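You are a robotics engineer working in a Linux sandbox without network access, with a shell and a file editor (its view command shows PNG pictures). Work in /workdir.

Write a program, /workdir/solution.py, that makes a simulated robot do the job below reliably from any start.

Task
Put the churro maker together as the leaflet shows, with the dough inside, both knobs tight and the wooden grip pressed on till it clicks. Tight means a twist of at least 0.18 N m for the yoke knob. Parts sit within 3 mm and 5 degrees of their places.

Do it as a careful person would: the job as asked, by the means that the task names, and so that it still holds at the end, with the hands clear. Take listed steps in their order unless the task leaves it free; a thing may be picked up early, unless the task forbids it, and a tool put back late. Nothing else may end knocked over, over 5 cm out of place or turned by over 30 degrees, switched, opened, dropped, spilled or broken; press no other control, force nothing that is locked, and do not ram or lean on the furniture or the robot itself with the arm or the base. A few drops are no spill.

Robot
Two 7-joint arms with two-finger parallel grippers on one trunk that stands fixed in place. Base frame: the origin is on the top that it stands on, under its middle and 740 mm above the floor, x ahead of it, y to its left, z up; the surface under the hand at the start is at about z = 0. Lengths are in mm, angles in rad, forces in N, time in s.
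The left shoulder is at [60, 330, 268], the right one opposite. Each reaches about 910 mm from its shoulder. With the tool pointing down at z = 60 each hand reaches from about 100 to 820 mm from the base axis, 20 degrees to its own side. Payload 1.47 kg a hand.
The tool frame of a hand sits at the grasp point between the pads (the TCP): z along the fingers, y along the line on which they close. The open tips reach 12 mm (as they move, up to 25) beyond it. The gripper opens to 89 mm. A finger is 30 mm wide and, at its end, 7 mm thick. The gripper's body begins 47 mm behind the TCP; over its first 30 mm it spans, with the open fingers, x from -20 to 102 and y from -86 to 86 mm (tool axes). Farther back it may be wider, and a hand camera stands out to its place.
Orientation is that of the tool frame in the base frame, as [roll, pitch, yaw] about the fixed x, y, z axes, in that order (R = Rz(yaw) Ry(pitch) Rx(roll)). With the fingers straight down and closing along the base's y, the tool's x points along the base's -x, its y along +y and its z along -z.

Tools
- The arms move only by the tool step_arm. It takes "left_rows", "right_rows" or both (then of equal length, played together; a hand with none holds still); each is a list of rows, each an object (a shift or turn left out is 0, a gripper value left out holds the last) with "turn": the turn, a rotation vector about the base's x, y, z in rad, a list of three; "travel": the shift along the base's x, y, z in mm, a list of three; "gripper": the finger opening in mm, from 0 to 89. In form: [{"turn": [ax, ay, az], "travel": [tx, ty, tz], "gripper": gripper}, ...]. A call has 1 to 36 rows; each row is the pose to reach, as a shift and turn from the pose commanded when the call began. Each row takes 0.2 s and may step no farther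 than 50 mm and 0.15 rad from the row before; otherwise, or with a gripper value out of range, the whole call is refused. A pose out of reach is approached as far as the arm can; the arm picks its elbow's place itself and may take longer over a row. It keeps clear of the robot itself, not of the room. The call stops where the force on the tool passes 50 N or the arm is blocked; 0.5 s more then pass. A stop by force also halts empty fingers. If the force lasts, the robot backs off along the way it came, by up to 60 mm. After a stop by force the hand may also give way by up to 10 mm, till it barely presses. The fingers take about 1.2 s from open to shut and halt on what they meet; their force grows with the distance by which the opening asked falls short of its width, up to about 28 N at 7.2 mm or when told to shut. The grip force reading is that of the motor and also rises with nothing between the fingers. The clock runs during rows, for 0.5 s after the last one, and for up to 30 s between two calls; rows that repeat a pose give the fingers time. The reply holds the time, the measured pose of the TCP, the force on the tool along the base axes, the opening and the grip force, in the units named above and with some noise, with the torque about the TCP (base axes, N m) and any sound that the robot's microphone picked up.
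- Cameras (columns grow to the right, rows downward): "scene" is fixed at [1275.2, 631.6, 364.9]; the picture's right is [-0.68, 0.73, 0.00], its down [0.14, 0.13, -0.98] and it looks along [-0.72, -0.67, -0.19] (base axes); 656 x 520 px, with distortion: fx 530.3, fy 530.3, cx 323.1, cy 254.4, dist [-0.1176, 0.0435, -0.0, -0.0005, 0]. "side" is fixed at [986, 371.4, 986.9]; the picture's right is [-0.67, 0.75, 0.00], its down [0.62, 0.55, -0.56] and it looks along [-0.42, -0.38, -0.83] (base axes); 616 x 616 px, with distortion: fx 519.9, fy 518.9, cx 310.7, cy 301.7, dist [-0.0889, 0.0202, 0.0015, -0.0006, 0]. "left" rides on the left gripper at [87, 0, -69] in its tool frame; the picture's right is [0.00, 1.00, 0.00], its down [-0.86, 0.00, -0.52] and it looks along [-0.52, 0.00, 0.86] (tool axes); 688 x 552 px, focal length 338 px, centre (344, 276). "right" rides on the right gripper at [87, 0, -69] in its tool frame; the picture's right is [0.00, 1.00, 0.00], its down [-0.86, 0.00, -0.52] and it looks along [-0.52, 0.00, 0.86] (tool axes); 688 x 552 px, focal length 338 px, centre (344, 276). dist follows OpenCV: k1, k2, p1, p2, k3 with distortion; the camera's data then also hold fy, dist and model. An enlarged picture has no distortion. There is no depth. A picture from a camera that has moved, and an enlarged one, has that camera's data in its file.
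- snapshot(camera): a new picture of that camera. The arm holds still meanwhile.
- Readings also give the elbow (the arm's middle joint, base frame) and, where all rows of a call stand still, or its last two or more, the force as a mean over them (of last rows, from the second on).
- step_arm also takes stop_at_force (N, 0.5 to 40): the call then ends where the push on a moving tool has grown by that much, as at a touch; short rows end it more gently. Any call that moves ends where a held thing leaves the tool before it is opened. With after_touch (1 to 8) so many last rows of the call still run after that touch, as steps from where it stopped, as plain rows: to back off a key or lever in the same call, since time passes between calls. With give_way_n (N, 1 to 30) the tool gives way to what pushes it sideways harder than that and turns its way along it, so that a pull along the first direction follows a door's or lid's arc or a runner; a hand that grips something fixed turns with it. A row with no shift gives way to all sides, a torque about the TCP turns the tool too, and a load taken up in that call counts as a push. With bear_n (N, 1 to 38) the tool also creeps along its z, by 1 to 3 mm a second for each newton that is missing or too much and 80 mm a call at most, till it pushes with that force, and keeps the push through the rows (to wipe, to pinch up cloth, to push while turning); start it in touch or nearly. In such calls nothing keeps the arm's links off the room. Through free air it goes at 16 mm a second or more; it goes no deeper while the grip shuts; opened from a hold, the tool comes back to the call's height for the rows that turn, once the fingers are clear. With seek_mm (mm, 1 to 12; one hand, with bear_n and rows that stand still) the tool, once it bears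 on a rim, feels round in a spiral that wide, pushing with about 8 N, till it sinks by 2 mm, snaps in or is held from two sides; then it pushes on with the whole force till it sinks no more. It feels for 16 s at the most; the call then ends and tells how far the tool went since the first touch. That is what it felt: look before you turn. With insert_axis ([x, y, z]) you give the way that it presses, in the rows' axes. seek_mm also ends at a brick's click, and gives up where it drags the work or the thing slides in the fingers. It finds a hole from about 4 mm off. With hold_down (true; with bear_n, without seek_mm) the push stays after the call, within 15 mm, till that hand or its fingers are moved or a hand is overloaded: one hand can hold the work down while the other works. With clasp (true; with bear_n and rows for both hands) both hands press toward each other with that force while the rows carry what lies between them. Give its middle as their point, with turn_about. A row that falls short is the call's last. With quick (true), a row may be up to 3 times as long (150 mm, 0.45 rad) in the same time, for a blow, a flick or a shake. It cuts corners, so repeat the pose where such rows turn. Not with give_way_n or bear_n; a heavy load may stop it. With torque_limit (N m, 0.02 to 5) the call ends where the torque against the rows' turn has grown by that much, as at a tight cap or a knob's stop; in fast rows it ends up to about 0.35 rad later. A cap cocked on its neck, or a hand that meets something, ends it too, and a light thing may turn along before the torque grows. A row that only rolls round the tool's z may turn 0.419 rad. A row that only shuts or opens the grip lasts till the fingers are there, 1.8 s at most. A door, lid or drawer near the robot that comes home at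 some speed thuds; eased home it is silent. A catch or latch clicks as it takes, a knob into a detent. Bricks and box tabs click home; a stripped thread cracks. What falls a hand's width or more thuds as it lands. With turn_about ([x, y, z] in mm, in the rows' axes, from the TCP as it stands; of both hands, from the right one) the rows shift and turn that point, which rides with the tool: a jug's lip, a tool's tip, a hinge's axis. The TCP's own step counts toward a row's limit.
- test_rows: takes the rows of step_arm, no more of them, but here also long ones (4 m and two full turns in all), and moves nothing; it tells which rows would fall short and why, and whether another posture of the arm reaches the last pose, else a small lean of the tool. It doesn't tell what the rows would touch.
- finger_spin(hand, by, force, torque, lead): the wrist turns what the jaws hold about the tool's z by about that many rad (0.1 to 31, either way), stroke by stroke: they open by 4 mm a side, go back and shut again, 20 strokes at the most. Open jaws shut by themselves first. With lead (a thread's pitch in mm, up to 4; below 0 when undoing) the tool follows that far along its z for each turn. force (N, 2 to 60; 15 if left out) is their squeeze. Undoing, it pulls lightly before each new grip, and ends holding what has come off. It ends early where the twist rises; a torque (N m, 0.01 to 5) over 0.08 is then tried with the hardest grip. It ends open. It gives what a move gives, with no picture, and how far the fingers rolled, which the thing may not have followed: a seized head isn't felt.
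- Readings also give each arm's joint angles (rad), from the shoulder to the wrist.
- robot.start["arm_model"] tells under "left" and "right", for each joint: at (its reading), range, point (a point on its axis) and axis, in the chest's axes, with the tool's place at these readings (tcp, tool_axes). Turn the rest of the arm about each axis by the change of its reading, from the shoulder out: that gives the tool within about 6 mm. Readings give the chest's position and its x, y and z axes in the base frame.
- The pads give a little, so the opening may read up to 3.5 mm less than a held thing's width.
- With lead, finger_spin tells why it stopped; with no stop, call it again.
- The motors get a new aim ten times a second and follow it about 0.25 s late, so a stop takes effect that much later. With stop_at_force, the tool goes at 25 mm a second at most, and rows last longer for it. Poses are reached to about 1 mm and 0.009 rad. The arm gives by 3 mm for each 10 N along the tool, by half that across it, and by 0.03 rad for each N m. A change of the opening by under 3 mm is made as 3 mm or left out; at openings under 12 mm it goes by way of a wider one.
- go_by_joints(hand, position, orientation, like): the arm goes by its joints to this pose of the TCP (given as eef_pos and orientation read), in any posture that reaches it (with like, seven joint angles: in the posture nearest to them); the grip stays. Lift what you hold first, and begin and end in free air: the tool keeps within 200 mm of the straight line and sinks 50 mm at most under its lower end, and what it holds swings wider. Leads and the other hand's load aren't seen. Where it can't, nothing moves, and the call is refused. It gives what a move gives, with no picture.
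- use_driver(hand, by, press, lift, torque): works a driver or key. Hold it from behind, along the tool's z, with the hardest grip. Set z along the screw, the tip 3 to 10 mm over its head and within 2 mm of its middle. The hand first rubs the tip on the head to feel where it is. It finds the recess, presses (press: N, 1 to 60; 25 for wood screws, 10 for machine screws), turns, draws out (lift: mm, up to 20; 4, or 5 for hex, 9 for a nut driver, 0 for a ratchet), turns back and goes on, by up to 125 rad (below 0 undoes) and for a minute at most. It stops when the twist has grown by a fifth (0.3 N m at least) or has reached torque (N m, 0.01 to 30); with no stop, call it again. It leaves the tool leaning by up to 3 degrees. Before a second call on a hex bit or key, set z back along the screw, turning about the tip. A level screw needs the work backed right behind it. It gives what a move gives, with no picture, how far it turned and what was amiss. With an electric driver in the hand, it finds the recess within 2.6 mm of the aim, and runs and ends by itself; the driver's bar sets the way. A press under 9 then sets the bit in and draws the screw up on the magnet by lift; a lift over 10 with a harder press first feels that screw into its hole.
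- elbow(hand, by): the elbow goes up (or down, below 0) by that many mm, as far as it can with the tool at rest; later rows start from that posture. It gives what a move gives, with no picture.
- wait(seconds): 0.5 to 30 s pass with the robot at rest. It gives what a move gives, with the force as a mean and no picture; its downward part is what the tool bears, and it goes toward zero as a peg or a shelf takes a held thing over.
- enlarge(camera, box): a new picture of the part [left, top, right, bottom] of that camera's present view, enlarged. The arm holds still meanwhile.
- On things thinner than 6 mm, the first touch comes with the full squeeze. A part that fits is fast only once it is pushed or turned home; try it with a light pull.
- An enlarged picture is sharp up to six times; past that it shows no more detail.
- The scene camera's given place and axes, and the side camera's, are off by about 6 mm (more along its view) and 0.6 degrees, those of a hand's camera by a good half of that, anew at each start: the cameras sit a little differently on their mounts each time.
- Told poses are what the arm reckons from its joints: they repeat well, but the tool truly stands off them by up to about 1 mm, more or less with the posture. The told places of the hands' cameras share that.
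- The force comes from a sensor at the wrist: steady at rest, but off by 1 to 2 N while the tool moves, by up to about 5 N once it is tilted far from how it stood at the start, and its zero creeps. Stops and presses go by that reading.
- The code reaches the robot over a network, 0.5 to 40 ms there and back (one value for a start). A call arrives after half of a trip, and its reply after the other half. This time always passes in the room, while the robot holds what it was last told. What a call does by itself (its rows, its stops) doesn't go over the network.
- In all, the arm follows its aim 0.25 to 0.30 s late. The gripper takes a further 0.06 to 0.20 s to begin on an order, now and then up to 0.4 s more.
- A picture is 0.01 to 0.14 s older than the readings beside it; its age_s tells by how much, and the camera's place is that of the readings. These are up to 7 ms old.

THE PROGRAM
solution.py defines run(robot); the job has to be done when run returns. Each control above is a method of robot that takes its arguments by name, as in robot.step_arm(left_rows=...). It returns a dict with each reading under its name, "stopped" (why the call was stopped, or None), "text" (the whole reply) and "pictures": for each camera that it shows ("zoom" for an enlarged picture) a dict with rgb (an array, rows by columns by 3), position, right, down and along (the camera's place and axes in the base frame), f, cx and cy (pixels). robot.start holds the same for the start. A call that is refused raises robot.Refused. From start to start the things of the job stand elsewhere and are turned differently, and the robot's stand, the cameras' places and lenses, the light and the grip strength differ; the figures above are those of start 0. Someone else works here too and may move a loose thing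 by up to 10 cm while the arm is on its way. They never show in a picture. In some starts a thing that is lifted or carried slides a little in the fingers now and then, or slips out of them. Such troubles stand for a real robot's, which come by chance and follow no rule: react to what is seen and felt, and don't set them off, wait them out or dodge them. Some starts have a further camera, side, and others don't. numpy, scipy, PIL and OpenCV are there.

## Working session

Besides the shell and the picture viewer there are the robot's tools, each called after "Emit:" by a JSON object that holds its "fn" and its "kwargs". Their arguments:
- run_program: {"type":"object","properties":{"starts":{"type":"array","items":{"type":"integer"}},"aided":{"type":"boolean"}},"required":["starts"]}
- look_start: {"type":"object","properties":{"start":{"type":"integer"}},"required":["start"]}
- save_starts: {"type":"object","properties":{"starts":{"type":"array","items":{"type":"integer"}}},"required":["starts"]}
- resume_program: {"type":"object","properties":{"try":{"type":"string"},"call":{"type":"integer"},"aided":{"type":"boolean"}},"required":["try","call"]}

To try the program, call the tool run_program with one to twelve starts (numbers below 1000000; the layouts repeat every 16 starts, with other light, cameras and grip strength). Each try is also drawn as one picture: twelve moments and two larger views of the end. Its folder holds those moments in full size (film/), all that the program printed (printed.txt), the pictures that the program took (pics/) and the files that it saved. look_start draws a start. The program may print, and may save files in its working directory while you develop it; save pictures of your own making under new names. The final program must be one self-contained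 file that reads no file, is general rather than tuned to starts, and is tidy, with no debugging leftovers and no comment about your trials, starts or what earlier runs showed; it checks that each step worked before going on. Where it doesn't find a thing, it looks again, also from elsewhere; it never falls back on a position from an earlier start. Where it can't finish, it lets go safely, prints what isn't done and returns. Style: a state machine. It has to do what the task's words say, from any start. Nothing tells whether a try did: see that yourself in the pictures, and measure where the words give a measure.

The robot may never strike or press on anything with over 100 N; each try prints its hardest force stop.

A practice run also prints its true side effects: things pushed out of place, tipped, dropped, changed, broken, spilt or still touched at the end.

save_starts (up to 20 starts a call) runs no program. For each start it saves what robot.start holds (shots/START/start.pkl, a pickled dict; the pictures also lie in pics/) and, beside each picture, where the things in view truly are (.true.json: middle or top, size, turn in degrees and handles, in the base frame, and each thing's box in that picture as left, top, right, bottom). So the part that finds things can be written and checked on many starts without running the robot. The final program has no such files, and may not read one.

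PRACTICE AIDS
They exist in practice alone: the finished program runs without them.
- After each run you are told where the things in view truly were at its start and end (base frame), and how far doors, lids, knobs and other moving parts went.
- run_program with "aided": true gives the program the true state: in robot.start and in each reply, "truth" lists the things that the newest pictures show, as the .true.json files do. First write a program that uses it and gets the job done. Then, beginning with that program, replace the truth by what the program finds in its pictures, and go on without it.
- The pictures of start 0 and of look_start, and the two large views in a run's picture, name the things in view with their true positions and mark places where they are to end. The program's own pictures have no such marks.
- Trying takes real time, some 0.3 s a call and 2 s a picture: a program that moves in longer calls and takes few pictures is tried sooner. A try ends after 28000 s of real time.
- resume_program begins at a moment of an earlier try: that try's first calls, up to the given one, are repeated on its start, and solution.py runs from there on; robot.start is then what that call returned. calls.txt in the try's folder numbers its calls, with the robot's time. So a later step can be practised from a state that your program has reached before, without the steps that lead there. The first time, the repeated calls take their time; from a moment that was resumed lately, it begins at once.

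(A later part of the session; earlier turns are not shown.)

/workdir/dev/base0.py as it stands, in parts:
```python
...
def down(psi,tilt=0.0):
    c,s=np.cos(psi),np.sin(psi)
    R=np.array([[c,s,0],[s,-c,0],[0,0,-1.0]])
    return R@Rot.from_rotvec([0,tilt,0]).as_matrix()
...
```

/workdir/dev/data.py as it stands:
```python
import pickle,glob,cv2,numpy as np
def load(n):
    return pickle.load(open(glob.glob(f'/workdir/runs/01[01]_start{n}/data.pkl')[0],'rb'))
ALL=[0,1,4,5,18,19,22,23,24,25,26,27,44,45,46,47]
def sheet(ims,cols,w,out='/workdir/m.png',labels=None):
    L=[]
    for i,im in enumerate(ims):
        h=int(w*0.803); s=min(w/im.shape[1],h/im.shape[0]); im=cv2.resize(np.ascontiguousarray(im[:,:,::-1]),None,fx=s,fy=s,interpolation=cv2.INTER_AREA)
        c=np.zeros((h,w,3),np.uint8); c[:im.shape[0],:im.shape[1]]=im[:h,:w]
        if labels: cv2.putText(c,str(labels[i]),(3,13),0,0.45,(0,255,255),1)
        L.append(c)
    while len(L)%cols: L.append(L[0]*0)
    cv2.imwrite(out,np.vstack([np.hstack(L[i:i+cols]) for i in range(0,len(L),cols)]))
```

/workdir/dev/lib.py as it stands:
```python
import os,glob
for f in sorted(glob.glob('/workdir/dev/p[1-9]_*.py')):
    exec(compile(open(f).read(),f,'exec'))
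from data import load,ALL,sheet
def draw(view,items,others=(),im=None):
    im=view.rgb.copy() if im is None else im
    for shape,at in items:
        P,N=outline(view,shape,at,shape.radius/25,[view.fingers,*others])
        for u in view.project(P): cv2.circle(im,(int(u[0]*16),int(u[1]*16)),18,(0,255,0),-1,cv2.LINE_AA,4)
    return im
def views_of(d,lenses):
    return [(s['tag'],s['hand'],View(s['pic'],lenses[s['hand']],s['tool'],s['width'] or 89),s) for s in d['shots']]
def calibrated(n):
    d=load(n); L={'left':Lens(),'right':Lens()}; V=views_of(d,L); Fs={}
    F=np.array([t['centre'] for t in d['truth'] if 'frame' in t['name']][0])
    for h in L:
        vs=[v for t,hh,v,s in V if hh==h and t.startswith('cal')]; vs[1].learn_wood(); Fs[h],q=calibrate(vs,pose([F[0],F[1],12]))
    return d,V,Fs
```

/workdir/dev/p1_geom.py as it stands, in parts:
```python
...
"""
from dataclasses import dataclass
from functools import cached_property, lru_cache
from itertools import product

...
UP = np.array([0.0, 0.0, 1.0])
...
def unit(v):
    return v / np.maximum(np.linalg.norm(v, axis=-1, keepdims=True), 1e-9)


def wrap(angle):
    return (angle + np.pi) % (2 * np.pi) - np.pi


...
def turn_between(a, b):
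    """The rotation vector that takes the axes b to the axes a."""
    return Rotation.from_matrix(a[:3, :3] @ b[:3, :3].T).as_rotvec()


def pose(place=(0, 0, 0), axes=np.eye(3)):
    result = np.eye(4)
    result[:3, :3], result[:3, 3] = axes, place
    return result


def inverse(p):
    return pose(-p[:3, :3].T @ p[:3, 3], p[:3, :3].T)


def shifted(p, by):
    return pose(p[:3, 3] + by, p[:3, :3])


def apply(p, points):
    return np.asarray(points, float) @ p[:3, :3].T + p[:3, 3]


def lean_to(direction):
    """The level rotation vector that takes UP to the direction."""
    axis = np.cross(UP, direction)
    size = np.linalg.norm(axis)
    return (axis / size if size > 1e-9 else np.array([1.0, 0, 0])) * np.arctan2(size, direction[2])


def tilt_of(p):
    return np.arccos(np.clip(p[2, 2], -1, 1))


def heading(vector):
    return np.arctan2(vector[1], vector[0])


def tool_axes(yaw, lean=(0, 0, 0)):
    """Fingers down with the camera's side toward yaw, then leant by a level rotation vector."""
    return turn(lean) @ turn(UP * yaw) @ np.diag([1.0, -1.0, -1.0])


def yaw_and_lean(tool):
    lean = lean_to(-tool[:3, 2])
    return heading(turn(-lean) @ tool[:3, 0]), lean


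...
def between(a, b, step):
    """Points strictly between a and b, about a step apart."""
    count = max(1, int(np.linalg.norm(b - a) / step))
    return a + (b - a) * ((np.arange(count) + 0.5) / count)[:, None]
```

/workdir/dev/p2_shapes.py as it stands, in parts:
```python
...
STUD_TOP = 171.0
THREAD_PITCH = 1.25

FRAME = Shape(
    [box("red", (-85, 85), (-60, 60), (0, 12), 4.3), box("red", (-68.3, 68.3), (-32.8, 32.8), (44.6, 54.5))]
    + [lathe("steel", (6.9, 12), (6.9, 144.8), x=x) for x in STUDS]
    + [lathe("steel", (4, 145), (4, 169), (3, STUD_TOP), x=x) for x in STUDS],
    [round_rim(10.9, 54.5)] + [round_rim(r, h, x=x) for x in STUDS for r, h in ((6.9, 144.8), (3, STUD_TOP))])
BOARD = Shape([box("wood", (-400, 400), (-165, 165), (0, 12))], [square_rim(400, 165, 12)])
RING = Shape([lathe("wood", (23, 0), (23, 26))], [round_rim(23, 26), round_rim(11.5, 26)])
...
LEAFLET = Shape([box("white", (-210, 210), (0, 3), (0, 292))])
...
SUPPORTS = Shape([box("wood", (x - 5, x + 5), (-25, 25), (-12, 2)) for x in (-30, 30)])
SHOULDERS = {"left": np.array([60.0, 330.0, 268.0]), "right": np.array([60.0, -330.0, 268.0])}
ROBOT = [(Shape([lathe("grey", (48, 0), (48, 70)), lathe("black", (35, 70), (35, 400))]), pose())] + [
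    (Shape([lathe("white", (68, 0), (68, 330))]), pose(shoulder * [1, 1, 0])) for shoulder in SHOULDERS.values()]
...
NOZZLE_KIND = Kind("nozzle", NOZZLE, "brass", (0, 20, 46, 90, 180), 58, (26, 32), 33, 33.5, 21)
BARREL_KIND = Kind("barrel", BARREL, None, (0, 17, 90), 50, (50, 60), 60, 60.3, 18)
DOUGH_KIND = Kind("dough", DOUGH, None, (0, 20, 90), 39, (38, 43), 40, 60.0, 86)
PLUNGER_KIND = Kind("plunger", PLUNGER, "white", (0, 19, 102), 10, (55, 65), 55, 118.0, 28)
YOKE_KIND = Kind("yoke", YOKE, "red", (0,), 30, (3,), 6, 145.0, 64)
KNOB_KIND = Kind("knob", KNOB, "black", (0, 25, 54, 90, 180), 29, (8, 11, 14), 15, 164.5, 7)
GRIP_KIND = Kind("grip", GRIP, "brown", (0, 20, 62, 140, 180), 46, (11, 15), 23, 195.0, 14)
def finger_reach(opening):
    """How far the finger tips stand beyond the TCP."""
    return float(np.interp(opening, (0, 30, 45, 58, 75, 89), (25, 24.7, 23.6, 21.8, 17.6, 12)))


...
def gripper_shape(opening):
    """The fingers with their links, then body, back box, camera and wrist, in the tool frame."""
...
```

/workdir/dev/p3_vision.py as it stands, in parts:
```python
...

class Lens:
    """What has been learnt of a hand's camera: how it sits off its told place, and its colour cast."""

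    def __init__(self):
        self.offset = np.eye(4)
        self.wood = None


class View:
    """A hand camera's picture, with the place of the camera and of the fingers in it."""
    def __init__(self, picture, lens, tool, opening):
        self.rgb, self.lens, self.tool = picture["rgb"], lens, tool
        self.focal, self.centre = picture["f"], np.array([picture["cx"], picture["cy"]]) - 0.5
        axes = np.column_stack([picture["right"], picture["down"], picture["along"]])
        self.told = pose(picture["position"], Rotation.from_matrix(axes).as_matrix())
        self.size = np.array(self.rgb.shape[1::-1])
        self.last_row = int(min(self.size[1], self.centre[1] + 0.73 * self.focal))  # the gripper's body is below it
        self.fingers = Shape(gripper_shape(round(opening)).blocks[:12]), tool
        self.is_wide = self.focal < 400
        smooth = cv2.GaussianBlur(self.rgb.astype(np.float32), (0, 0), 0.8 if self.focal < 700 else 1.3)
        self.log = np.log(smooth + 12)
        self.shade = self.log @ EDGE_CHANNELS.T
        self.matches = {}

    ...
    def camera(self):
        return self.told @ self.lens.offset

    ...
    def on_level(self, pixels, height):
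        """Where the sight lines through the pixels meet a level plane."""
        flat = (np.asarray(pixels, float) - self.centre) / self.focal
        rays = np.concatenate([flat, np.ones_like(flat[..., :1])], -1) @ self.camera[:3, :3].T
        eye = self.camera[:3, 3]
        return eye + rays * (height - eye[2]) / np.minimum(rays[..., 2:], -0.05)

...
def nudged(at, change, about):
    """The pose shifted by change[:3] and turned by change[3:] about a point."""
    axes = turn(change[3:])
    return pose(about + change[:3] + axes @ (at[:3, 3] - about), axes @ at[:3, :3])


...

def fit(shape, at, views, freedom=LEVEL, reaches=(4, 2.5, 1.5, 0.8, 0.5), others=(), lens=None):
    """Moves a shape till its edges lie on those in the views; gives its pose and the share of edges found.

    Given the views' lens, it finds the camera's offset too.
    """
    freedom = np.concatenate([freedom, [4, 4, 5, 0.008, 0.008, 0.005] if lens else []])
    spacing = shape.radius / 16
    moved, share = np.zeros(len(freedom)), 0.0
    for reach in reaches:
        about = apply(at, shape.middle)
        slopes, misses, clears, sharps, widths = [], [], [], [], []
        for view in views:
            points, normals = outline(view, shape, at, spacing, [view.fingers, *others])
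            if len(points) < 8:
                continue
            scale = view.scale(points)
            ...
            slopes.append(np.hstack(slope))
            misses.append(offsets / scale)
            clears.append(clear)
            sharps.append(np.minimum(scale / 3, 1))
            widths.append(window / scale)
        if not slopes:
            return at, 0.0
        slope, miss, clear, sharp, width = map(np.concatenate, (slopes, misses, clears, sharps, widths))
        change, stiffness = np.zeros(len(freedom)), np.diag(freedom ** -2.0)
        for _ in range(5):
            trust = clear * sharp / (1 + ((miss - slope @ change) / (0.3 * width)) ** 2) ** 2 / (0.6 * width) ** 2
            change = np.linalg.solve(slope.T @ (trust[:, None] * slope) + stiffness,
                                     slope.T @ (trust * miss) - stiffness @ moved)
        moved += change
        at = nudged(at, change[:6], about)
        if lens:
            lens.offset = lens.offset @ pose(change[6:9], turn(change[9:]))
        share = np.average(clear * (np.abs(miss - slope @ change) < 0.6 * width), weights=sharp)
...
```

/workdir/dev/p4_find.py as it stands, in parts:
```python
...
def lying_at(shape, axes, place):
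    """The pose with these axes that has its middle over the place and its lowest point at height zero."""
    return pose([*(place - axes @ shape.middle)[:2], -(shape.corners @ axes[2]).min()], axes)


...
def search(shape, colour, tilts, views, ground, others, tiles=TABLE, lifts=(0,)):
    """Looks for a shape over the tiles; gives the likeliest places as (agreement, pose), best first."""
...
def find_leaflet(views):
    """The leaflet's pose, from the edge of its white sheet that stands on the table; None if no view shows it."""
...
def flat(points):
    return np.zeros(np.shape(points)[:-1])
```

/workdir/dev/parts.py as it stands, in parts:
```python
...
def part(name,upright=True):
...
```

Emit:
{"fn": "run_program", "kwargs": {"starts": [18]}}

```text
start 18: the program ran to its end; ended at 31 s after 58 calls; force stops 0; side effects: none; picture: runs/014_start18/film.png
truly, at the start (base frame, mm): star nozzle middle [734.0, -81.0, 34.0], turned 78.0 degrees; dough barrel middle [868.0, -26.0, 55.0], turned 34.0 degrees; roll of dough middle [614.0, 65.0, 41.0], turned 29.0 degrees; plunger middle [325.0, -177.0, 57.0], turned 58.0 degrees; yoke bar middle [310.0, 50.0, 30.0], turned -180.0 degrees; yoke knob middle [253.0, 2.0, 23.0], turned -24.0 degrees; yoke knob middle [241.0, -132.0, 23.0], turned -141.0 degrees; plunger grip middle [165.0, -146.0, 29.0], turned -169.0 degrees; churro maker frame middle [510.0, -55.0, 98.0], turned -180.0 degrees; churro work board middle [510.0, -25.0, 19.0], turned -180.0 degrees
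truly, at the end (base frame, mm): star nozzle middle [734.0, -81.0, 34.0], turned 78.0 degrees; dough barrel middle [868.0, -26.0, 55.0], turned 34.0 degrees; roll of dough middle [614.0, 65.0, 41.0], turned 29.0 degrees; plunger middle [325.0, -177.0, 57.0], turned 58.0 degrees; yoke bar middle [310.0, 50.0, 30.0], turned -180.0 degrees; yoke knob middle [253.0, 2.0, 23.0], turned -24.0 degrees; yoke knob middle [241.0, -132.0, 23.0], turned -141.0 degrees; plunger grip middle [165.0, -146.0, 29.0], turned -169.0 degrees; churro maker frame middle [510.0, -55.0, 98.0], turned -180.0 degrees; churro work board middle [510.0, -25.0, 19.0], turned -180.0 degrees
far 4.6 [-0.5  0.1 -0.4] [-0.24 -0.18  0.11]
still 5.4 [-0.6 -0.  -0.5] [-0.24 -0.18  0.11]
still 6.1 [-0.6 -0.  -0.5] [-0.24 -0.18  0.11]
still 6.9 [-0.6 -0.  -0.5] [-0.24 -0.18  0.11]
down2 7.7 [-0.5  0.2 -0.3] [-0.17 -0.27  0.11]
down2 8.4 [-0.2  0.2  0.1] [-0.24 -0.18  0.11]
down2 9.2 [-0.4  0.3 -0.4] [-0.24 -0.18  0.11]
down2 10.0 [-0.4  0.3 -0.6] [-0.24 -0.18  0.11]
down2 10.7 [-0.3  0.3 -0.7] [-0.24 -0.18  0.11]
down10 12.1 [-0.6  0.4 -0.7] [-0.24 -0.18  0.11]
down10 13.5 [-0.5  0.4 -0.4] [-0.24 -0.18  0.11]
down10 14.8 [-0.4  0.5 -0.7] [-0.24 -0.18  0.11]
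down10f 16.2 [-0.2  0.6  0.1] [-0.24 -0.18  0.11]
down10f 17.6 [-0.1  0.4  0.1] [-0.24 -0.18  0.11]
down10f 18.9 [-0.5 -0.1 -0.7] [-0.24 -0.18  0.11]
x.5 19.7 [-1.  -0.  -0.3] [-0.24 -0.18  0.11]
x.5 20.5 [-0.1  0.1 -0.2] [-0.24 -0.18  0.11]
x.5 21.2 [-0.7  0.1 -0.2] [-0.24 -0.18  0.11]
x.5 22.0 [ 0.   0.3 -0.3] [-0.24 -0.18  0.11]
x-.5 22.8 [-0.8  0.1 -0.3] [-0.24 -0.18  0.11]
x-.5 23.5 [-0.2  0.1 -0.2] [-0.24 -0.18  0.11]
x-.5 24.3 [-0.7 -0.  -0.4] [-0.17 -0.27  0.11]
x-.5 25.1 [-0.2 -0.1 -0.3] [-0.24 -0.18  0.11]
up 26.0 [-0.5  0.2 -0.3] [ 0.16 -0.02  0.11]
down 27.0 [-0.4 -0.4 -0.2] [ 0.16 -0.02  0.11]
up 28.0 [-0.6  0.4 -0.8] [ 0.16 -0.02  0.11]
down 28.9 [-0.4 -0.3 -0.8] [0.09 0.07 0.  ]
up 29.9 [-0.1 -0.3 -0.6] [ 0.16 -0.02  0.  ]
down 30.9 [-0.5  0.5 -0.2] [ 0.16 -0.02  0.11]
```

```bash
cd /workdir/dev
cat > p5_plan.py <<'E'


# ---------------------------------------------------------------- planning

SIDES = {"left": -1.0, "right": 1.0}
ARM_SPAN = 630.0
STEEPEST_TOOL = np.radians(62)
DOWNWARD = np.diag([1.0, -1.0, -1.0])
SPINS = np.array([pose(axes=turn(UP * angle)) for angle in np.arange(36) * np.pi / 18])


@dataclass(eq=False)
class Part:
    kind: Kind
    stud: float = 0.0           # where along the frame it goes
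    at: np.ndarray = None       # its pose, while that is known
    last_seen: np.ndarray = None
    done: bool = False

    @property
    def thing(self):
        return self.kind.shape, self.at

    @property
    def middle(self):
        return apply(self.at, self.kind.shape.middle)


class Scene:
    """What is known to stand where."""

    def __init__(self, parts):
        self.parts, self.fixtures = parts, list(ROBOT)
        self.board = self.frame = None

    def things(self, without=None):
        return self.fixtures + [part.thing for part in self.parts if part.at is not None and part is not without]

    def floors(self):
        return [] if self.board is None else [(BOARD, self.board)]

    def ground(self, points):
        """The height of the table, the board or the frame's base under the points."""
        height = flat(points)
        for block, at in ((BOARD.blocks[0], self.board), (FRAME.blocks[0], self.frame)):
            local = apply(inverse(at), points)
            height = np.where((np.abs(local[..., :2]) < block.half[:2]).all(-1), at[2, 3] + 2 * block.half[2], height)
        return height


def clearance(points, poses, things, table=True, enough=30.0):
    """For each pose, how near the points, carried along with it, come to the things and the table."""
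    world = np.asarray(points, float) @ np.swapaxes(poses[:, :3, :3], 1, 2) + poses[:, None, :3, 3]
    gaps = np.minimum(world[..., 2], enough) if table else np.full(world.shape[:2], enough)
    x, y, z = np.moveaxis(world, -1, 0).copy()
    for shape, at in things:
        corners = apply(at, shape.corners)
        low, high = corners.min(0) - enough, corners.max(0) + enough
        near = (x > low[0]) & (x < high[0]) & (y > low[1]) & (y < high[1]) & (z < high[2])
        if near.any():
            gaps[near] = np.minimum(gaps[near], shape.distance(apply(inverse(at), world[near])))
    return gaps.min(1)


def bearing(hand, tools):
    """The directions from the shoulder to the tools."""
    return np.arctan2(tools[..., 1, 3] - SHOULDERS[hand][1], tools[..., 0, 3] - SHOULDERS[hand][0])


def wrist_roll(hand, tools):
    """How far the wrist is rolled from the middle of its range."""
    yaw = np.arctan2(tools[..., 1, 0] + tools[..., 0, 1], tools[..., 0, 0] - tools[..., 1, 1])
    return wrap(yaw - bearing(hand, tools) - 0.2 * SIDES[hand])


def strain(hand, tools, things):
    """What it costs the arm to hold the tool at each pose; infinite where it cannot."""
    ahead = tools[:, :3, 2]
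    flange = tools[:, :3, 3] - 247 * ahead
    inward = SHOULDERS[hand] - flange
    wrist = flange + 76 * unit(inward - ahead * np.sum(inward * ahead, 1, keepdims=True))
    stretch = np.linalg.norm(wrist - SHOULDERS[hand], axis=1)
    folded = np.sum(unit(inward) * ahead, 1)
    tilt, roll = np.arccos(np.clip(-ahead[:, 2], -1, 1)), np.abs(wrist_roll(hand, tools))
    cost = 20 * tilt + 3 * roll + 0.3 * np.maximum(stretch - 590, 0) + 0.1 * np.maximum(330 - stretch, 0)
    cost += 60 * np.maximum(folded - 0.55, 0) + 0.08 * np.maximum(SIDES[hand] * tools[:, 1, 3], 0)
    able = (stretch < ARM_SPAN) & (stretch > 200) & (tilt < STEEPEST_TOOL) & (roll < 2.55) & (folded < 0.9)
    forearm = wrist[:, None] + unit(SHOULDERS[hand] - wrist)[:, None] * np.arange(0, 241, 40.0)[:, None]
    for shape, at in things[len(ROBOT):]:
        if shape.height > 60:
            able &= shape.distance(apply(inverse(at), forearm)).min(1) > 60
    return np.where(able, cost, np.inf)


def swept(tools, way, length):
    """The tools, and poses behind each of them along the way, one set after another."""
    poses = np.tile(tools, (int(length / 15) + 2, 1, 1, 1))
    poses[..., :3, 3] += np.linspace(0, length, len(poses))[:, None, None] * way
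    return poses.reshape(-1, 4, 4)


def ranked(costs, extra_cost, count=250):
    """Indices in the order of their whole cost; the extra cost is worked out for the cheapest ones only."""
    order = [index for index in np.argsort(costs)[:count] if np.isfinite(costs[index])]
    waiting = []
    for index in order + [None]:
        while waiting and (index is None or waiting[0][0] <= costs[index]):
            yield heapq.heappop(waiting)
        if index is not None:
            total = costs[index] + extra_cost(index)
            if np.isfinite(total):
                heapq.heappush(waiting, (total, index))


def crowding(gap):
    """What it costs to come so near to something."""
    return np.where(gap > 2, 45 / np.clip(gap, 2, 15) - 3, np.inf) * 2


def rest_after(kind, tilt):
    """The tilt to set a part down with: upright, or on its side first if it lies upside down."""
    return 0.0 if tilt < 2.0 else np.radians(max(rest for rest in kind.tilts if rest < 110))


def holds_of(kind, tilt):
    """The ways to hold a part that lies at this tilt: (cost, slant, its pose in the tool's frame)."""
    reach = finger_reach(kind.width)
    holds = [(6.0 * rank, 0.0, pose([0, 0, reach + tip], DOWNWARD)) for rank, tip in enumerate(kind.tips)]
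    if not kind.is_round:
        return holds
    rest = rest_after(kind, tilt)
    slants = np.radians([14, 24, 34, 40, 45, 50, 57] if not rest else [100, 112, 124, 135, 146])
    for slant, side, aside, depth in product(slants, (1, -1), range(-10, 11, 2), (18, 12, 8, 5, 3)):
        axes = turn([0, side * slant, 0]) @ DOWNWARD
        hold = pose([aside, 0, reach - depth] - kind.waist * axes[:, 2], axes)
        if rest:
            standing = lying_at(kind.shape, turn([0, side * rest, 0]), np.zeros(3))
        else:
            standing = pose()
        tool = standing @ inverse(hold)
        lowest = (gripper_shape(kind.width).corners @ tool[2, :3]).min() + tool[2, 3]
        if lowest > (-5 if rest else 1.5) and -tool[2, 2] > np.cos(STEEPEST_TOOL):
            holds.append((70 + 15 * slant + 0.6 * abs(aside) + 60 / depth, side * slant, hold))
    return holds


@dataclass(eq=False)
class Grasp:
    cost: float
    tool: np.ndarray
    hold: np.ndarray
    slant: float
    opening: int
    run_up: float


def grasps(hand, part, scene):
    """The ways for a hand to take a part, best first."""
    kind, things = part.kind, scene.things(without=part)
    at = pose(part.at[:3, 3], turn(lean_to(part.at[:3, 2]))) if kind.is_round else part.at
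    level = pose(axes=turn(UP * heading(at[:3, 2])))
    spins = (level @ SPINS) if kind.is_round else SPINS[::18]
    holds = holds_of(kind, tilt_of(at))
    tools = np.vstack([at @ spins @ inverse(hold) for _, _, hold in holds])
    which = np.repeat(np.arange(len(holds)), len(spins))
    costs = np.array([holds[index][0] for index in which]) + 25 * np.abs(tools[:, 2, 1])
    costs[np.abs(tools[:, 2, 1]) > 0.45] = np.inf
    costs += strain(hand, tools, things)
    openings = [min(89, kind.width + 2 * gap) for gap in ((8, 4) if kind.width > 20 else (13, 6))]
    able = np.isfinite(costs)
    for shape in map(gripper_shape, (kind.width, openings[-1])):
        if able.any():
            able[able] = clearance(shape.corners[:160], tools[able], things + scene.floors(), enough=3.0) > 1.2
    costs = np.concatenate([np.where(able, costs, np.inf) + 8 * rank for rank in range(len(openings))])

    def run_up(tool):
        top = apply(inverse(tool) @ at, kind.shape.corners)[:, 2].min()
        return finger_reach(kind.width) - top + 15

    def extra_cost(index):
        tool, opening = tools[index % len(tools)], openings[index // len(tools)]
        way, fingers = swept(tool[None], -tool[:3, 2], run_up(tool)), gripper_shape(opening).skin
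        shut = gripper_shape(kind.width).skin
        if min(clearance(fingers, way, scene.floors() + [part.thing], enough=3.0).min(),
               clearance(shut, tool[None], scene.floors(), enough=3.0)[0]) < 1.2:
            return np.inf
        return float(crowding(clearance(fingers, way, things, table=False, enough=15.0).min()))

    for total, index in ranked(costs, extra_cost):
        tool, (_, slant, hold) = tools[index % len(tools)], holds[which[index % len(tools)]]
        yield Grasp(total, tool, hold, slant, openings[index // len(tools)], run_up(tool))


def placings(hand, goal, hold, kind, things, rise):
    """Tool poses that bring a held part down to the goal from a height, turned any way it may be; best first."""
    tools = np.array([turned_upright(goal, spin) for spin in (SPINS if kind.is_round else SPINS[::18])]) @ inverse(hold)
    costs = np.maximum(strain(hand, tools, things), strain(hand, swept(tools, UP, rise)[-len(tools):], things))
    fingers = gripper_shape(kind.width + RELEASE).skin

    def extra_cost(index):
        return float(crowding(clearance(fingers, swept(tools[index][None], UP, rise), things, False, 15.0).min() + 1))

    return (tools[index] for _, index in ranked(costs, extra_cost))


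def turned_upright(at, spin):
    return pose(at[:3, 3], spin[:3, :3] @ at[:3, :3])


def free_spots(hand, part, near, scene):
    """Places on the board with room to set a part down and take it again, best first."""
    local = np.array(list(product(np.arange(-350, 351, 20.0), np.arange(-115, 116, 23.0), [BOARD.height])))
    spots = np.array([pose(place) for place in apply(scene.board, local)])
    room = clearance([[0, 0, 10], [0, 0, 50], [0, 0, 100]], spots, scene.things(without=part), False, 130.0)
    span = np.linalg.norm(spots[:, :2, 3] - SHOULDERS[hand][:2], axis=1)
    costs = 0.1 * np.linalg.norm(spots[:, :3, 3] - near, axis=1) - 0.6 * room + 0.3 * np.maximum(span - 600, 0)
    good = (room > part.kind.shape.radius + 5) & (span > 280) & (span < 680)
    return spots[good][np.argsort(costs[good])][:40]


def viewpoints(hand, point, now, scene, without=None):
    """Poses from which the hand's camera sees the point well, best first."""
    outward = unit((point - SHOULDERS[hand]) * [1, 1, 0])
    tools, costs = [], []
    for distance, lean, yaw in product((150, 200, 260), (0, 0.25, 0.5, 0.75, 0.95), np.arange(18) * np.pi / 9):
        axes = tool_axes(heading(outward) + yaw, lean * np.cross(outward, UP))
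        tools.append(pose(point - distance * axes[:, 2], axes))
        costs.append(0.08 * distance)
    tools, things = np.array(tools), scene.things()
    costs = costs + strain(hand, tools, things) + 2 * np.abs(wrist_roll(hand, tools) - wrist_roll(hand, now))

    def extra_cost(index):
        if clearance(gripper_shape(89).skin, tools[index][None], things + scene.floors())[0] < 22:
            return np.inf
        sight = between(point, apply(tools[index], CAMERA_PLACE), 8.0)[3:]
        return 2 * (20 - clearance(sight, pose()[None], scene.things(without), False, 20.0)[0])

    return (tools[index] for _, index in ranked(costs, extra_cost))


def route(hand, start, goal, points, things):
    """Poses from start to goal that swing about the shoulder and rise over whatever is in the way."""
    ends = np.array([start, goal])
    radius = np.linalg.norm(ends[:, :2, 3] - SHOULDERS[hand][:2], axis=1)
    angle, leans = bearing(hand, ends), np.array([yaw_and_lean(end)[1] for end in ends])
    yaw = angle + wrist_roll(hand, ends) + 0.2 * SIDES[hand]
    length = np.linalg.norm(goal[:3, 3] - start[:3, 3]) + 100 * (np.ptp(yaw) + 2 * np.linalg.norm(leans[1] - leans[0]))
    poses = []
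    for share in np.linspace(0, 1, int(length / 25) + 2):
        mix = np.array([1 - share, share])
        place = SHOULDERS[hand] * [1, 1, 0] + mix @ radius * turn(UP * (mix @ angle))[:, 0] + UP * (mix @ ends[:, 2, 3])
        poses.append(pose(place, tool_axes(mix @ yaw, mix @ leans)))
    poses = np.array(poses)
    heights, low = poses[:, 2, 3].copy(), np.arange(1, len(poses) - 1)
    for _ in range(20):
        low = low[clearance(points, poses[low], things) < 25] if len(low) else low
        poses[low, 2, 3] += 15
    raised = np.where(poses[:, 2, 3] > heights, poses[:, 2, 3], 0)
    raised = np.maximum.reduce([raised, np.append(raised[1:], 0), np.append(0, raised[:-1])])
    raised = np.minimum(np.maximum.accumulate(raised), np.maximum.accumulate(raised[::-1])[::-1])
    poses[:, 2, 3] = np.maximum(heights, raised)
    return [start, *poses, goal]
E
cat > p6_arm.py <<'E'


# ---------------------------------------------------------------- the arm

class Setback(Exception):
    """A step did not go as it should."""


def paced(path, stride):
    """Rows' poses along a path, each a stride at most from the last, starting and ending gently."""
    spans = [max(np.linalg.norm(b[:3, 3] - a[:3, 3]) / stride, np.linalg.norm(turn_between(b, a)) / 0.14, 1e-9)
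             for a, b in zip(path, path[1:])]
    run = np.concatenate([[0], np.cumsum(spans)])
    steps = np.ones(int(np.ceil(run[-1])))
    if stride > 10:
        steps = np.concatenate([[0.35, 0.7], steps[2:], [0.65, 0.35, 0.1]])
    poses = []
    for mark in np.cumsum(steps) * run[-1] / steps.sum():
        index = min(np.searchsorted(run, mark) - 1, len(spans) - 1)
        a, b, share = path[index], path[index + 1], (mark - run[index]) / spans[index]
        poses.append(pose(a[:3, 3] + share * (b[:3, 3] - a[:3, 3]), turn(share * turn_between(b, a)) @ a[:3, :3]))
    return poses


class Arm:
    """One arm with its gripper and camera."""

    def __init__(self, robot, hand):
        self.robot, self.hand, self.lens = robot, hand, Lens()
        self.frame = None       # the frame's pose as this arm reckons it
        self.aim = None
        self.read(robot.start)

    def read(self, reply):
        """Takes in a reply. The aim follows the pose commanded, and the readings without their scatter."""
        axes = Rotation.from_euler("xyz", reply[self.hand + "_orientation"]).as_matrix()
        self.tool = pose(reply[self.hand + "_eef_pos"], axes)
        self.opening, self.squeeze = reply[self.hand + "_width"], reply[self.hand + "_finger_force"]
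        self.force, self.reply = np.array(reply[self.hand + "_ft_force"]), reply
        if self.aim is None or reply["stopped"] or not self.is_at(self.aim, 2.0, 0.02):
            self.aim = self.tool
        else:
            drift = np.concatenate([self.tool[:3, 3] - self.aim[:3, 3], turn_between(self.tool, self.aim)])
            self.aim = nudged(self.aim, 0.5 * drift, self.aim[:3, 3])
        return reply["stopped"]

    def is_at(self, goal, shift=4.0, angle=0.04):
        return (np.linalg.norm(self.tool[:3, 3] - goal[:3, 3]) < shift
                and np.linalg.norm(turn_between(self.tool, goal)) < angle)

    def rows(self, poses, start, **fingers):
        return {self.hand + "_rows": [dict(travel=(at[:3, 3] - start[:3, 3]).tolist(),
                                           turn=turn_between(at, start).tolist(), **fingers) for at in poses]}

    def play(self, poses, opening=None, **options):
        """Runs through the poses, a row each; gives the reason if it was stopped."""
        fingers = {} if opening is None else {"gripper": float(opening)}
        while poses:
            count = next((index for index, at in enumerate(poses[:36])
                          if np.linalg.norm(turn_between(at, self.aim)) > 2.9), min(36, len(poses)))
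            reply = self.robot.step_arm(**self.rows(poses[:count], self.aim, **fingers), **options)
            self.aim, poses = poses[count - 1], poses[count:]
            if poses and not reply["stopped"]:
                aim = self.aim
                self.read(reply)
                self.aim = aim
            elif self.read(reply):
                return reply["stopped"]
        return None

    def follow(self, path, stride=45.0, opening=None):
        """Goes along a path through free air."""
        poses = paced([self.aim, *path], stride)
        stopped = self.play(poses + poses[-1:], opening)
        if stopped or not self.is_at(path[-1]):
            raise Setback(stopped or "the arm fell short of its goal")

    def feel(self, path, stride, force):
        """Goes slowly along a path; gives the reason if a touch or the like ended it."""
        return self.play(paced([self.aim, *path], stride), stop_at_force=force)

    def can_follow(self, path):
        poses = path[::len(path) // 30 + 1] + path[-3:]
        return "short" not in self.robot.test_rows(**self.rows(poses, self.aim))["text"]

    def set_fingers(self, opening):
        self.play([self.aim] * 2, opening)

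    def rest(self, seconds):
        self.read(self.robot.wait(seconds=seconds))

    def view(self, picture):
        return View(picture, self.lens, self.tool, self.opening)

    def snapshot(self):
        return self.view(self.robot.snapshot(camera=self.hand)["pictures"][self.hand])

    def close_up(self, points, margin):
        """An enlarged picture of the points and a margin in mm about them."""
        local = apply(inverse(self.tool @ pose(CAMERA_PLACE, CAMERA_AXES) @ self.lens.offset), points)
        scale = WIDE_FOCAL / np.maximum(local[:, 2:], 30)
        pixels = WIDE_SIZE / 2 + local[:, :2] * scale
        low, high = (pixels - margin * scale).min(0), (pixels + margin * scale).max(0)
        half = WIDE_SIZE / 2 * np.clip(np.max((high - low) / WIDE_SIZE), 1 / 4, 0.8)
        middle = np.clip((low + high) / 2, half, WIDE_SIZE - half)
        frame = [int(edge) for edge in (*(middle - half), *(middle + half))]
        return self.view(self.robot.enlarge(camera=self.hand, box=frame)["pictures"]["zoom"])
E
python - <<'E'
s=open('p3_vision.py').read()
s=s.replace('''class Lens:''','''CAMERA_PLACE = np.array([87.0, 0.0, -68.6])
CAMERA_AXES = np.array([[0, 1, 0], [-0.8554, 0, -0.518], [-0.518, 0, 0.8554]]).T
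WIDE_SIZE, WIDE_FOCAL = np.array([688, 552]), 338.0


class Lens:''')
s=s.replace('self.told = pose(picture["position"], Rotation','self.told = pose(apply(tool, CAMERA_PLACE), Rotation')
s=s.replace("self.is_wide = self.focal < 400","self.is_wide = self.focal < 1.15 * WIDE_FOCAL")
s=s.replace("others=(), lens=None):","others=(), lens=None, axes=np.eye(3)):")
s=s.replace("    Given the views' lens, it finds the camera's offset too.","    The freedom holds along the given axes. Given the views' lens, it finds the camera's offset too.")
s=s.replace("    spacing = shape.radius / 16\n","    basis = np.eye(len(freedom))\n    basis[:6, :6] = np.kron(np.eye(2), axes)\n    stiffness = basis @ np.diag(freedom ** -2.0) @ basis.T\n    spacing = shape.radius / 16\n")
s=s.replace("        change, stiffness = np.zeros(len(freedom)), np.diag(freedom ** -2.0)\n","        change = np.zeros(len(freedom))\n")
open('p3_vision.py','w').write(s)
s=open('p1_geom.py').read()
s=s.replace("from dataclasses import dataclass\n","import heapq\nfrom dataclasses import dataclass\nfrom enum import Enum, auto\n").replace("import product","import islice, product")
open('p1_geom.py','w').write(s)
s=open('p2_shapes.py').read()
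s=s.replace("THREAD_PITCH = 1.25\n","THREAD_PITCH = 1.25\nRELEASE = 10    # how far the fingers open to let go\n")
open('p2_shapes.py','w').write(s)
E
cat > t_plan.py <<'E'
from lib import *
import time,pickle
np.set_printoptions(precision=2,suppress=True,linewidth=170)
K={'star nozzle':NOZZLE_KIND,'dough barrel':BARREL_KIND,'roll of dough':DOUGH_KIND,'plunger':PLUNGER_KIND,'yoke bar':YOKE_KIND,'yoke knob':KNOB_KIND,'plunger grip':GRIP_KIND}
try: S=pickle.load(open('/tmp/scenes.pkl','rb'))
except Exception:
    S={}
    for n in ALL:
        d,V,Fs=calibrated(n); F=Fs['right']; B=shifted(F,[0,30,-12]); P=[]
        ground=lambda P: 12.0*(BOARD.distance(apply(inverse(B),P*[1,1,0]+UP*6))<0)
        for name,k in K.items():
            for tr in d['truth']:
                if tr['name']!=name: continue
                at=pose([*tr['centre'][:2],tr['foot_top_z'][0]])
                if tr['tilt']:
                    i=[i for i,x in enumerate(V) if x[0]=='look '+name and np.linalg.norm(V[i+1][2].on_level(V[i+1][2].size/2,20)-tr['centre'])<40][0]
                    at=search(k.shape,k.colour,k.tilts,[x[2] for x in V[i:i+3]],ground,[(FRAME,F)],np.array([tr['centre']]))[0][1]
                P.append((name,at))
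        S[n]=(F,B,find_leaflet([v for t,h,v,s in V if t.startswith('survey')]),P)
    pickle.dump(S,open('/tmp/scenes.pkl','wb'))
def scene_of(n):
    F,B,L,P=S[n]; parts=[Part(K[nm],at=at) for nm,at in P]; sc=Scene(parts); sc.board,sc.frame=B,F
    sc.fixtures+=[(FRAME,F),(LEAFLET,L),(RING,shifted(F,[170,-30,0])),(SUPPORTS,shifted(F,[-200,105,12]))]
    return sc
if __name__=='__main__':
  for n in S:
    sc=scene_of(n); F=sc.frame; line='%2d'%n; t0=time.time()
    for p in sc.parts:
        G=[(next(grasps(h,p,sc),None),h) for h in SIDES]; G=[g for g in G if g[0]]
        if not G: line+=' | %s NONE'%p.kind.name; p.at=None; continue
        g,h=min(G,key=lambda g:g[0].cost)
        line+=' | %s %s %.0f'%(p.kind.name[:3],h[0],g.cost)+(' s%.0f t%.0f'%(np.degrees(g.slant),180-np.degrees(tilt_of(g.tool))) if g.slant or g.tool[2,2]>-.999 else '')
        goal=F@pose([56.5*(p.kind is KNOB_KIND)*(1 if p is sc.parts[5] else -1),0,p.kind.seat+(62 if p.kind is DOUGH_KIND else 0)])
        pl=next(placings(h,goal,g.hold,p.kind,sc.things(p),max(30,200-goal[2,3])),None)
        line+=' >%.0f'%np.degrees(yaw_and_lean(pl)[0]) if pl is not None else ' >X'
        p.at=F@pose([goal[0,3]-F[0,3],0,p.kind.seat])
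    print(line,'%.0fs'%(time.time()-t0),flush=True)
E
OMP_NUM_THREADS=1 timeout 560 python t_plan.py
```

```text
 0 | noz r 0 >30 | bar r 116 s-50 t50 >90 | dou l 0 >-50 | plu r 10 >40 | yok l 9 >-0 | kno l 11 >-50 | kno l 2 >-50 | gri r 7 >40 5s
 1 | noz r 11 >30 | bar r 82 s-14 t14 >0 | dou l 0 >-50 | plu l 36 s0 t19 >-50 | yok l 9 >0 | kno l 3 >-50 | knob NONE | gri l 11 >-50 4s
 4 | noz r 22 s0 t47 >30 | bar l 94 s-24 t24 >0 | dou l 0 >-50 | plu r 0 >40 | yok l 9 >0 | kno l 10 >-50 | kno l 6 >-50 | gri l 7 >-50 4s
 5 | noz r 90 s45 t1 >X | bar r 100 s-40 t40 >90 | dou l 10 >-50 | plu r 9 >40 | yok l 10 >0 | kno l 14 >-50 | knob NONE | gri l 6 >-50 3s
18 | noz r 82 s-14 t14 >X | bar r 116 s-50 t50 >90 | dou l 0 >-50 | plu r 9 >40 | yok l 9 >0 | kno r 2 >40 | kno l 11 >-50 | gri l 12 >-50 4s
19 | noz r 0 >30 | bar r 95 s-34 t34 >30 | dou l 82 s-14 t14 >X | plu r 12 >40 | yok l 9 >-0 | kno l 4 >-50 | kno l 9 >-50 | gri l 11 >-50 4s
22 | noz r 2 >30 | bar r 91 s-24 t24 >-0 | dou l 0 >-50 | plu r 0 >40 | yok l 9 >-0 | kno l 15 >-50 | kno l 6 >-50 | gri r 1 >40 5s
23 | noz r 0 >29 | bar r 94 s-34 t34 >29 | dou l 82 s-14 t14 >X | plu r 12 >39 | yok l 9 >-1 | kno r 7 >39 | kno l 11 >-51 | gri l 1 >-51 4s
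24 | noz r 94 s-45 t7 >X | bar r 90 s-24 t24 >0 | dou l 8 >-50 | plu r 0 >50 | yok r 11 >0 | kno l 7 >-50 | kno l 3 >-50 | gri l 12 >-60 4s
25 | noz r 13 >30 | bar r 104 s-40 t40 >90 | dou l 1 >-50 | plu r 0 >40 | yok l 9 >-0 | kno l 8 >-50 | kno l 11 >-50 | gri r 6 >40 5s
26 | noz r 23 s0 t47 >30 | bar l 117 s-50 t50 >-90 | dou l 1 >-50 | plu r 3 >40 | yok l 9 >0 | kno l 14 >-50 | kno r 50 >50 | gri l 8 >-50 6s
27 | noz r 1 >30 | bar l 82 s-14 t14 >0 | dou l 0 >-50 | plu r 0 >40 | yok l 9 >0 | kno l 5 >-50 | kno l 5 >-50 | gri l 11 >-50 6s
44 | noz r 2 >30 | bar l 0 >-40 | dou l 0 >-50 | plu r 3 >50 | yok r 11 >0 | kno l 8 >-50 | kno l 3 >-50 | gri l 4 >-60 6s
45 | noz r 0 >30 | bar r 102 s-40 t40 >90 | dou l 0 >-50 | plu r 3 >40 | yok l 9 >0 | kno l 6 >-50 | kno l 7 >-50 | gri l 14 >-50 6s
46 | noz r 1 >30 | bar r 88 s-24 t24 >0 | dou l 1 >-50 | plu r 10 >50 | yok r 11 >0 | kno l 6 >-50 | kno l 91 s14 t14 >-40 | gri l 7 >-60 6s
47 | noz r 0 >30 | bar r 88 s-24 t24 >-0 | dou l 0 >-50 | plu r 7 >40 | yok l 9 >-0 | kno r 7 >40 | kno l 11 >-50 | gri l 8 >-50 6s
```

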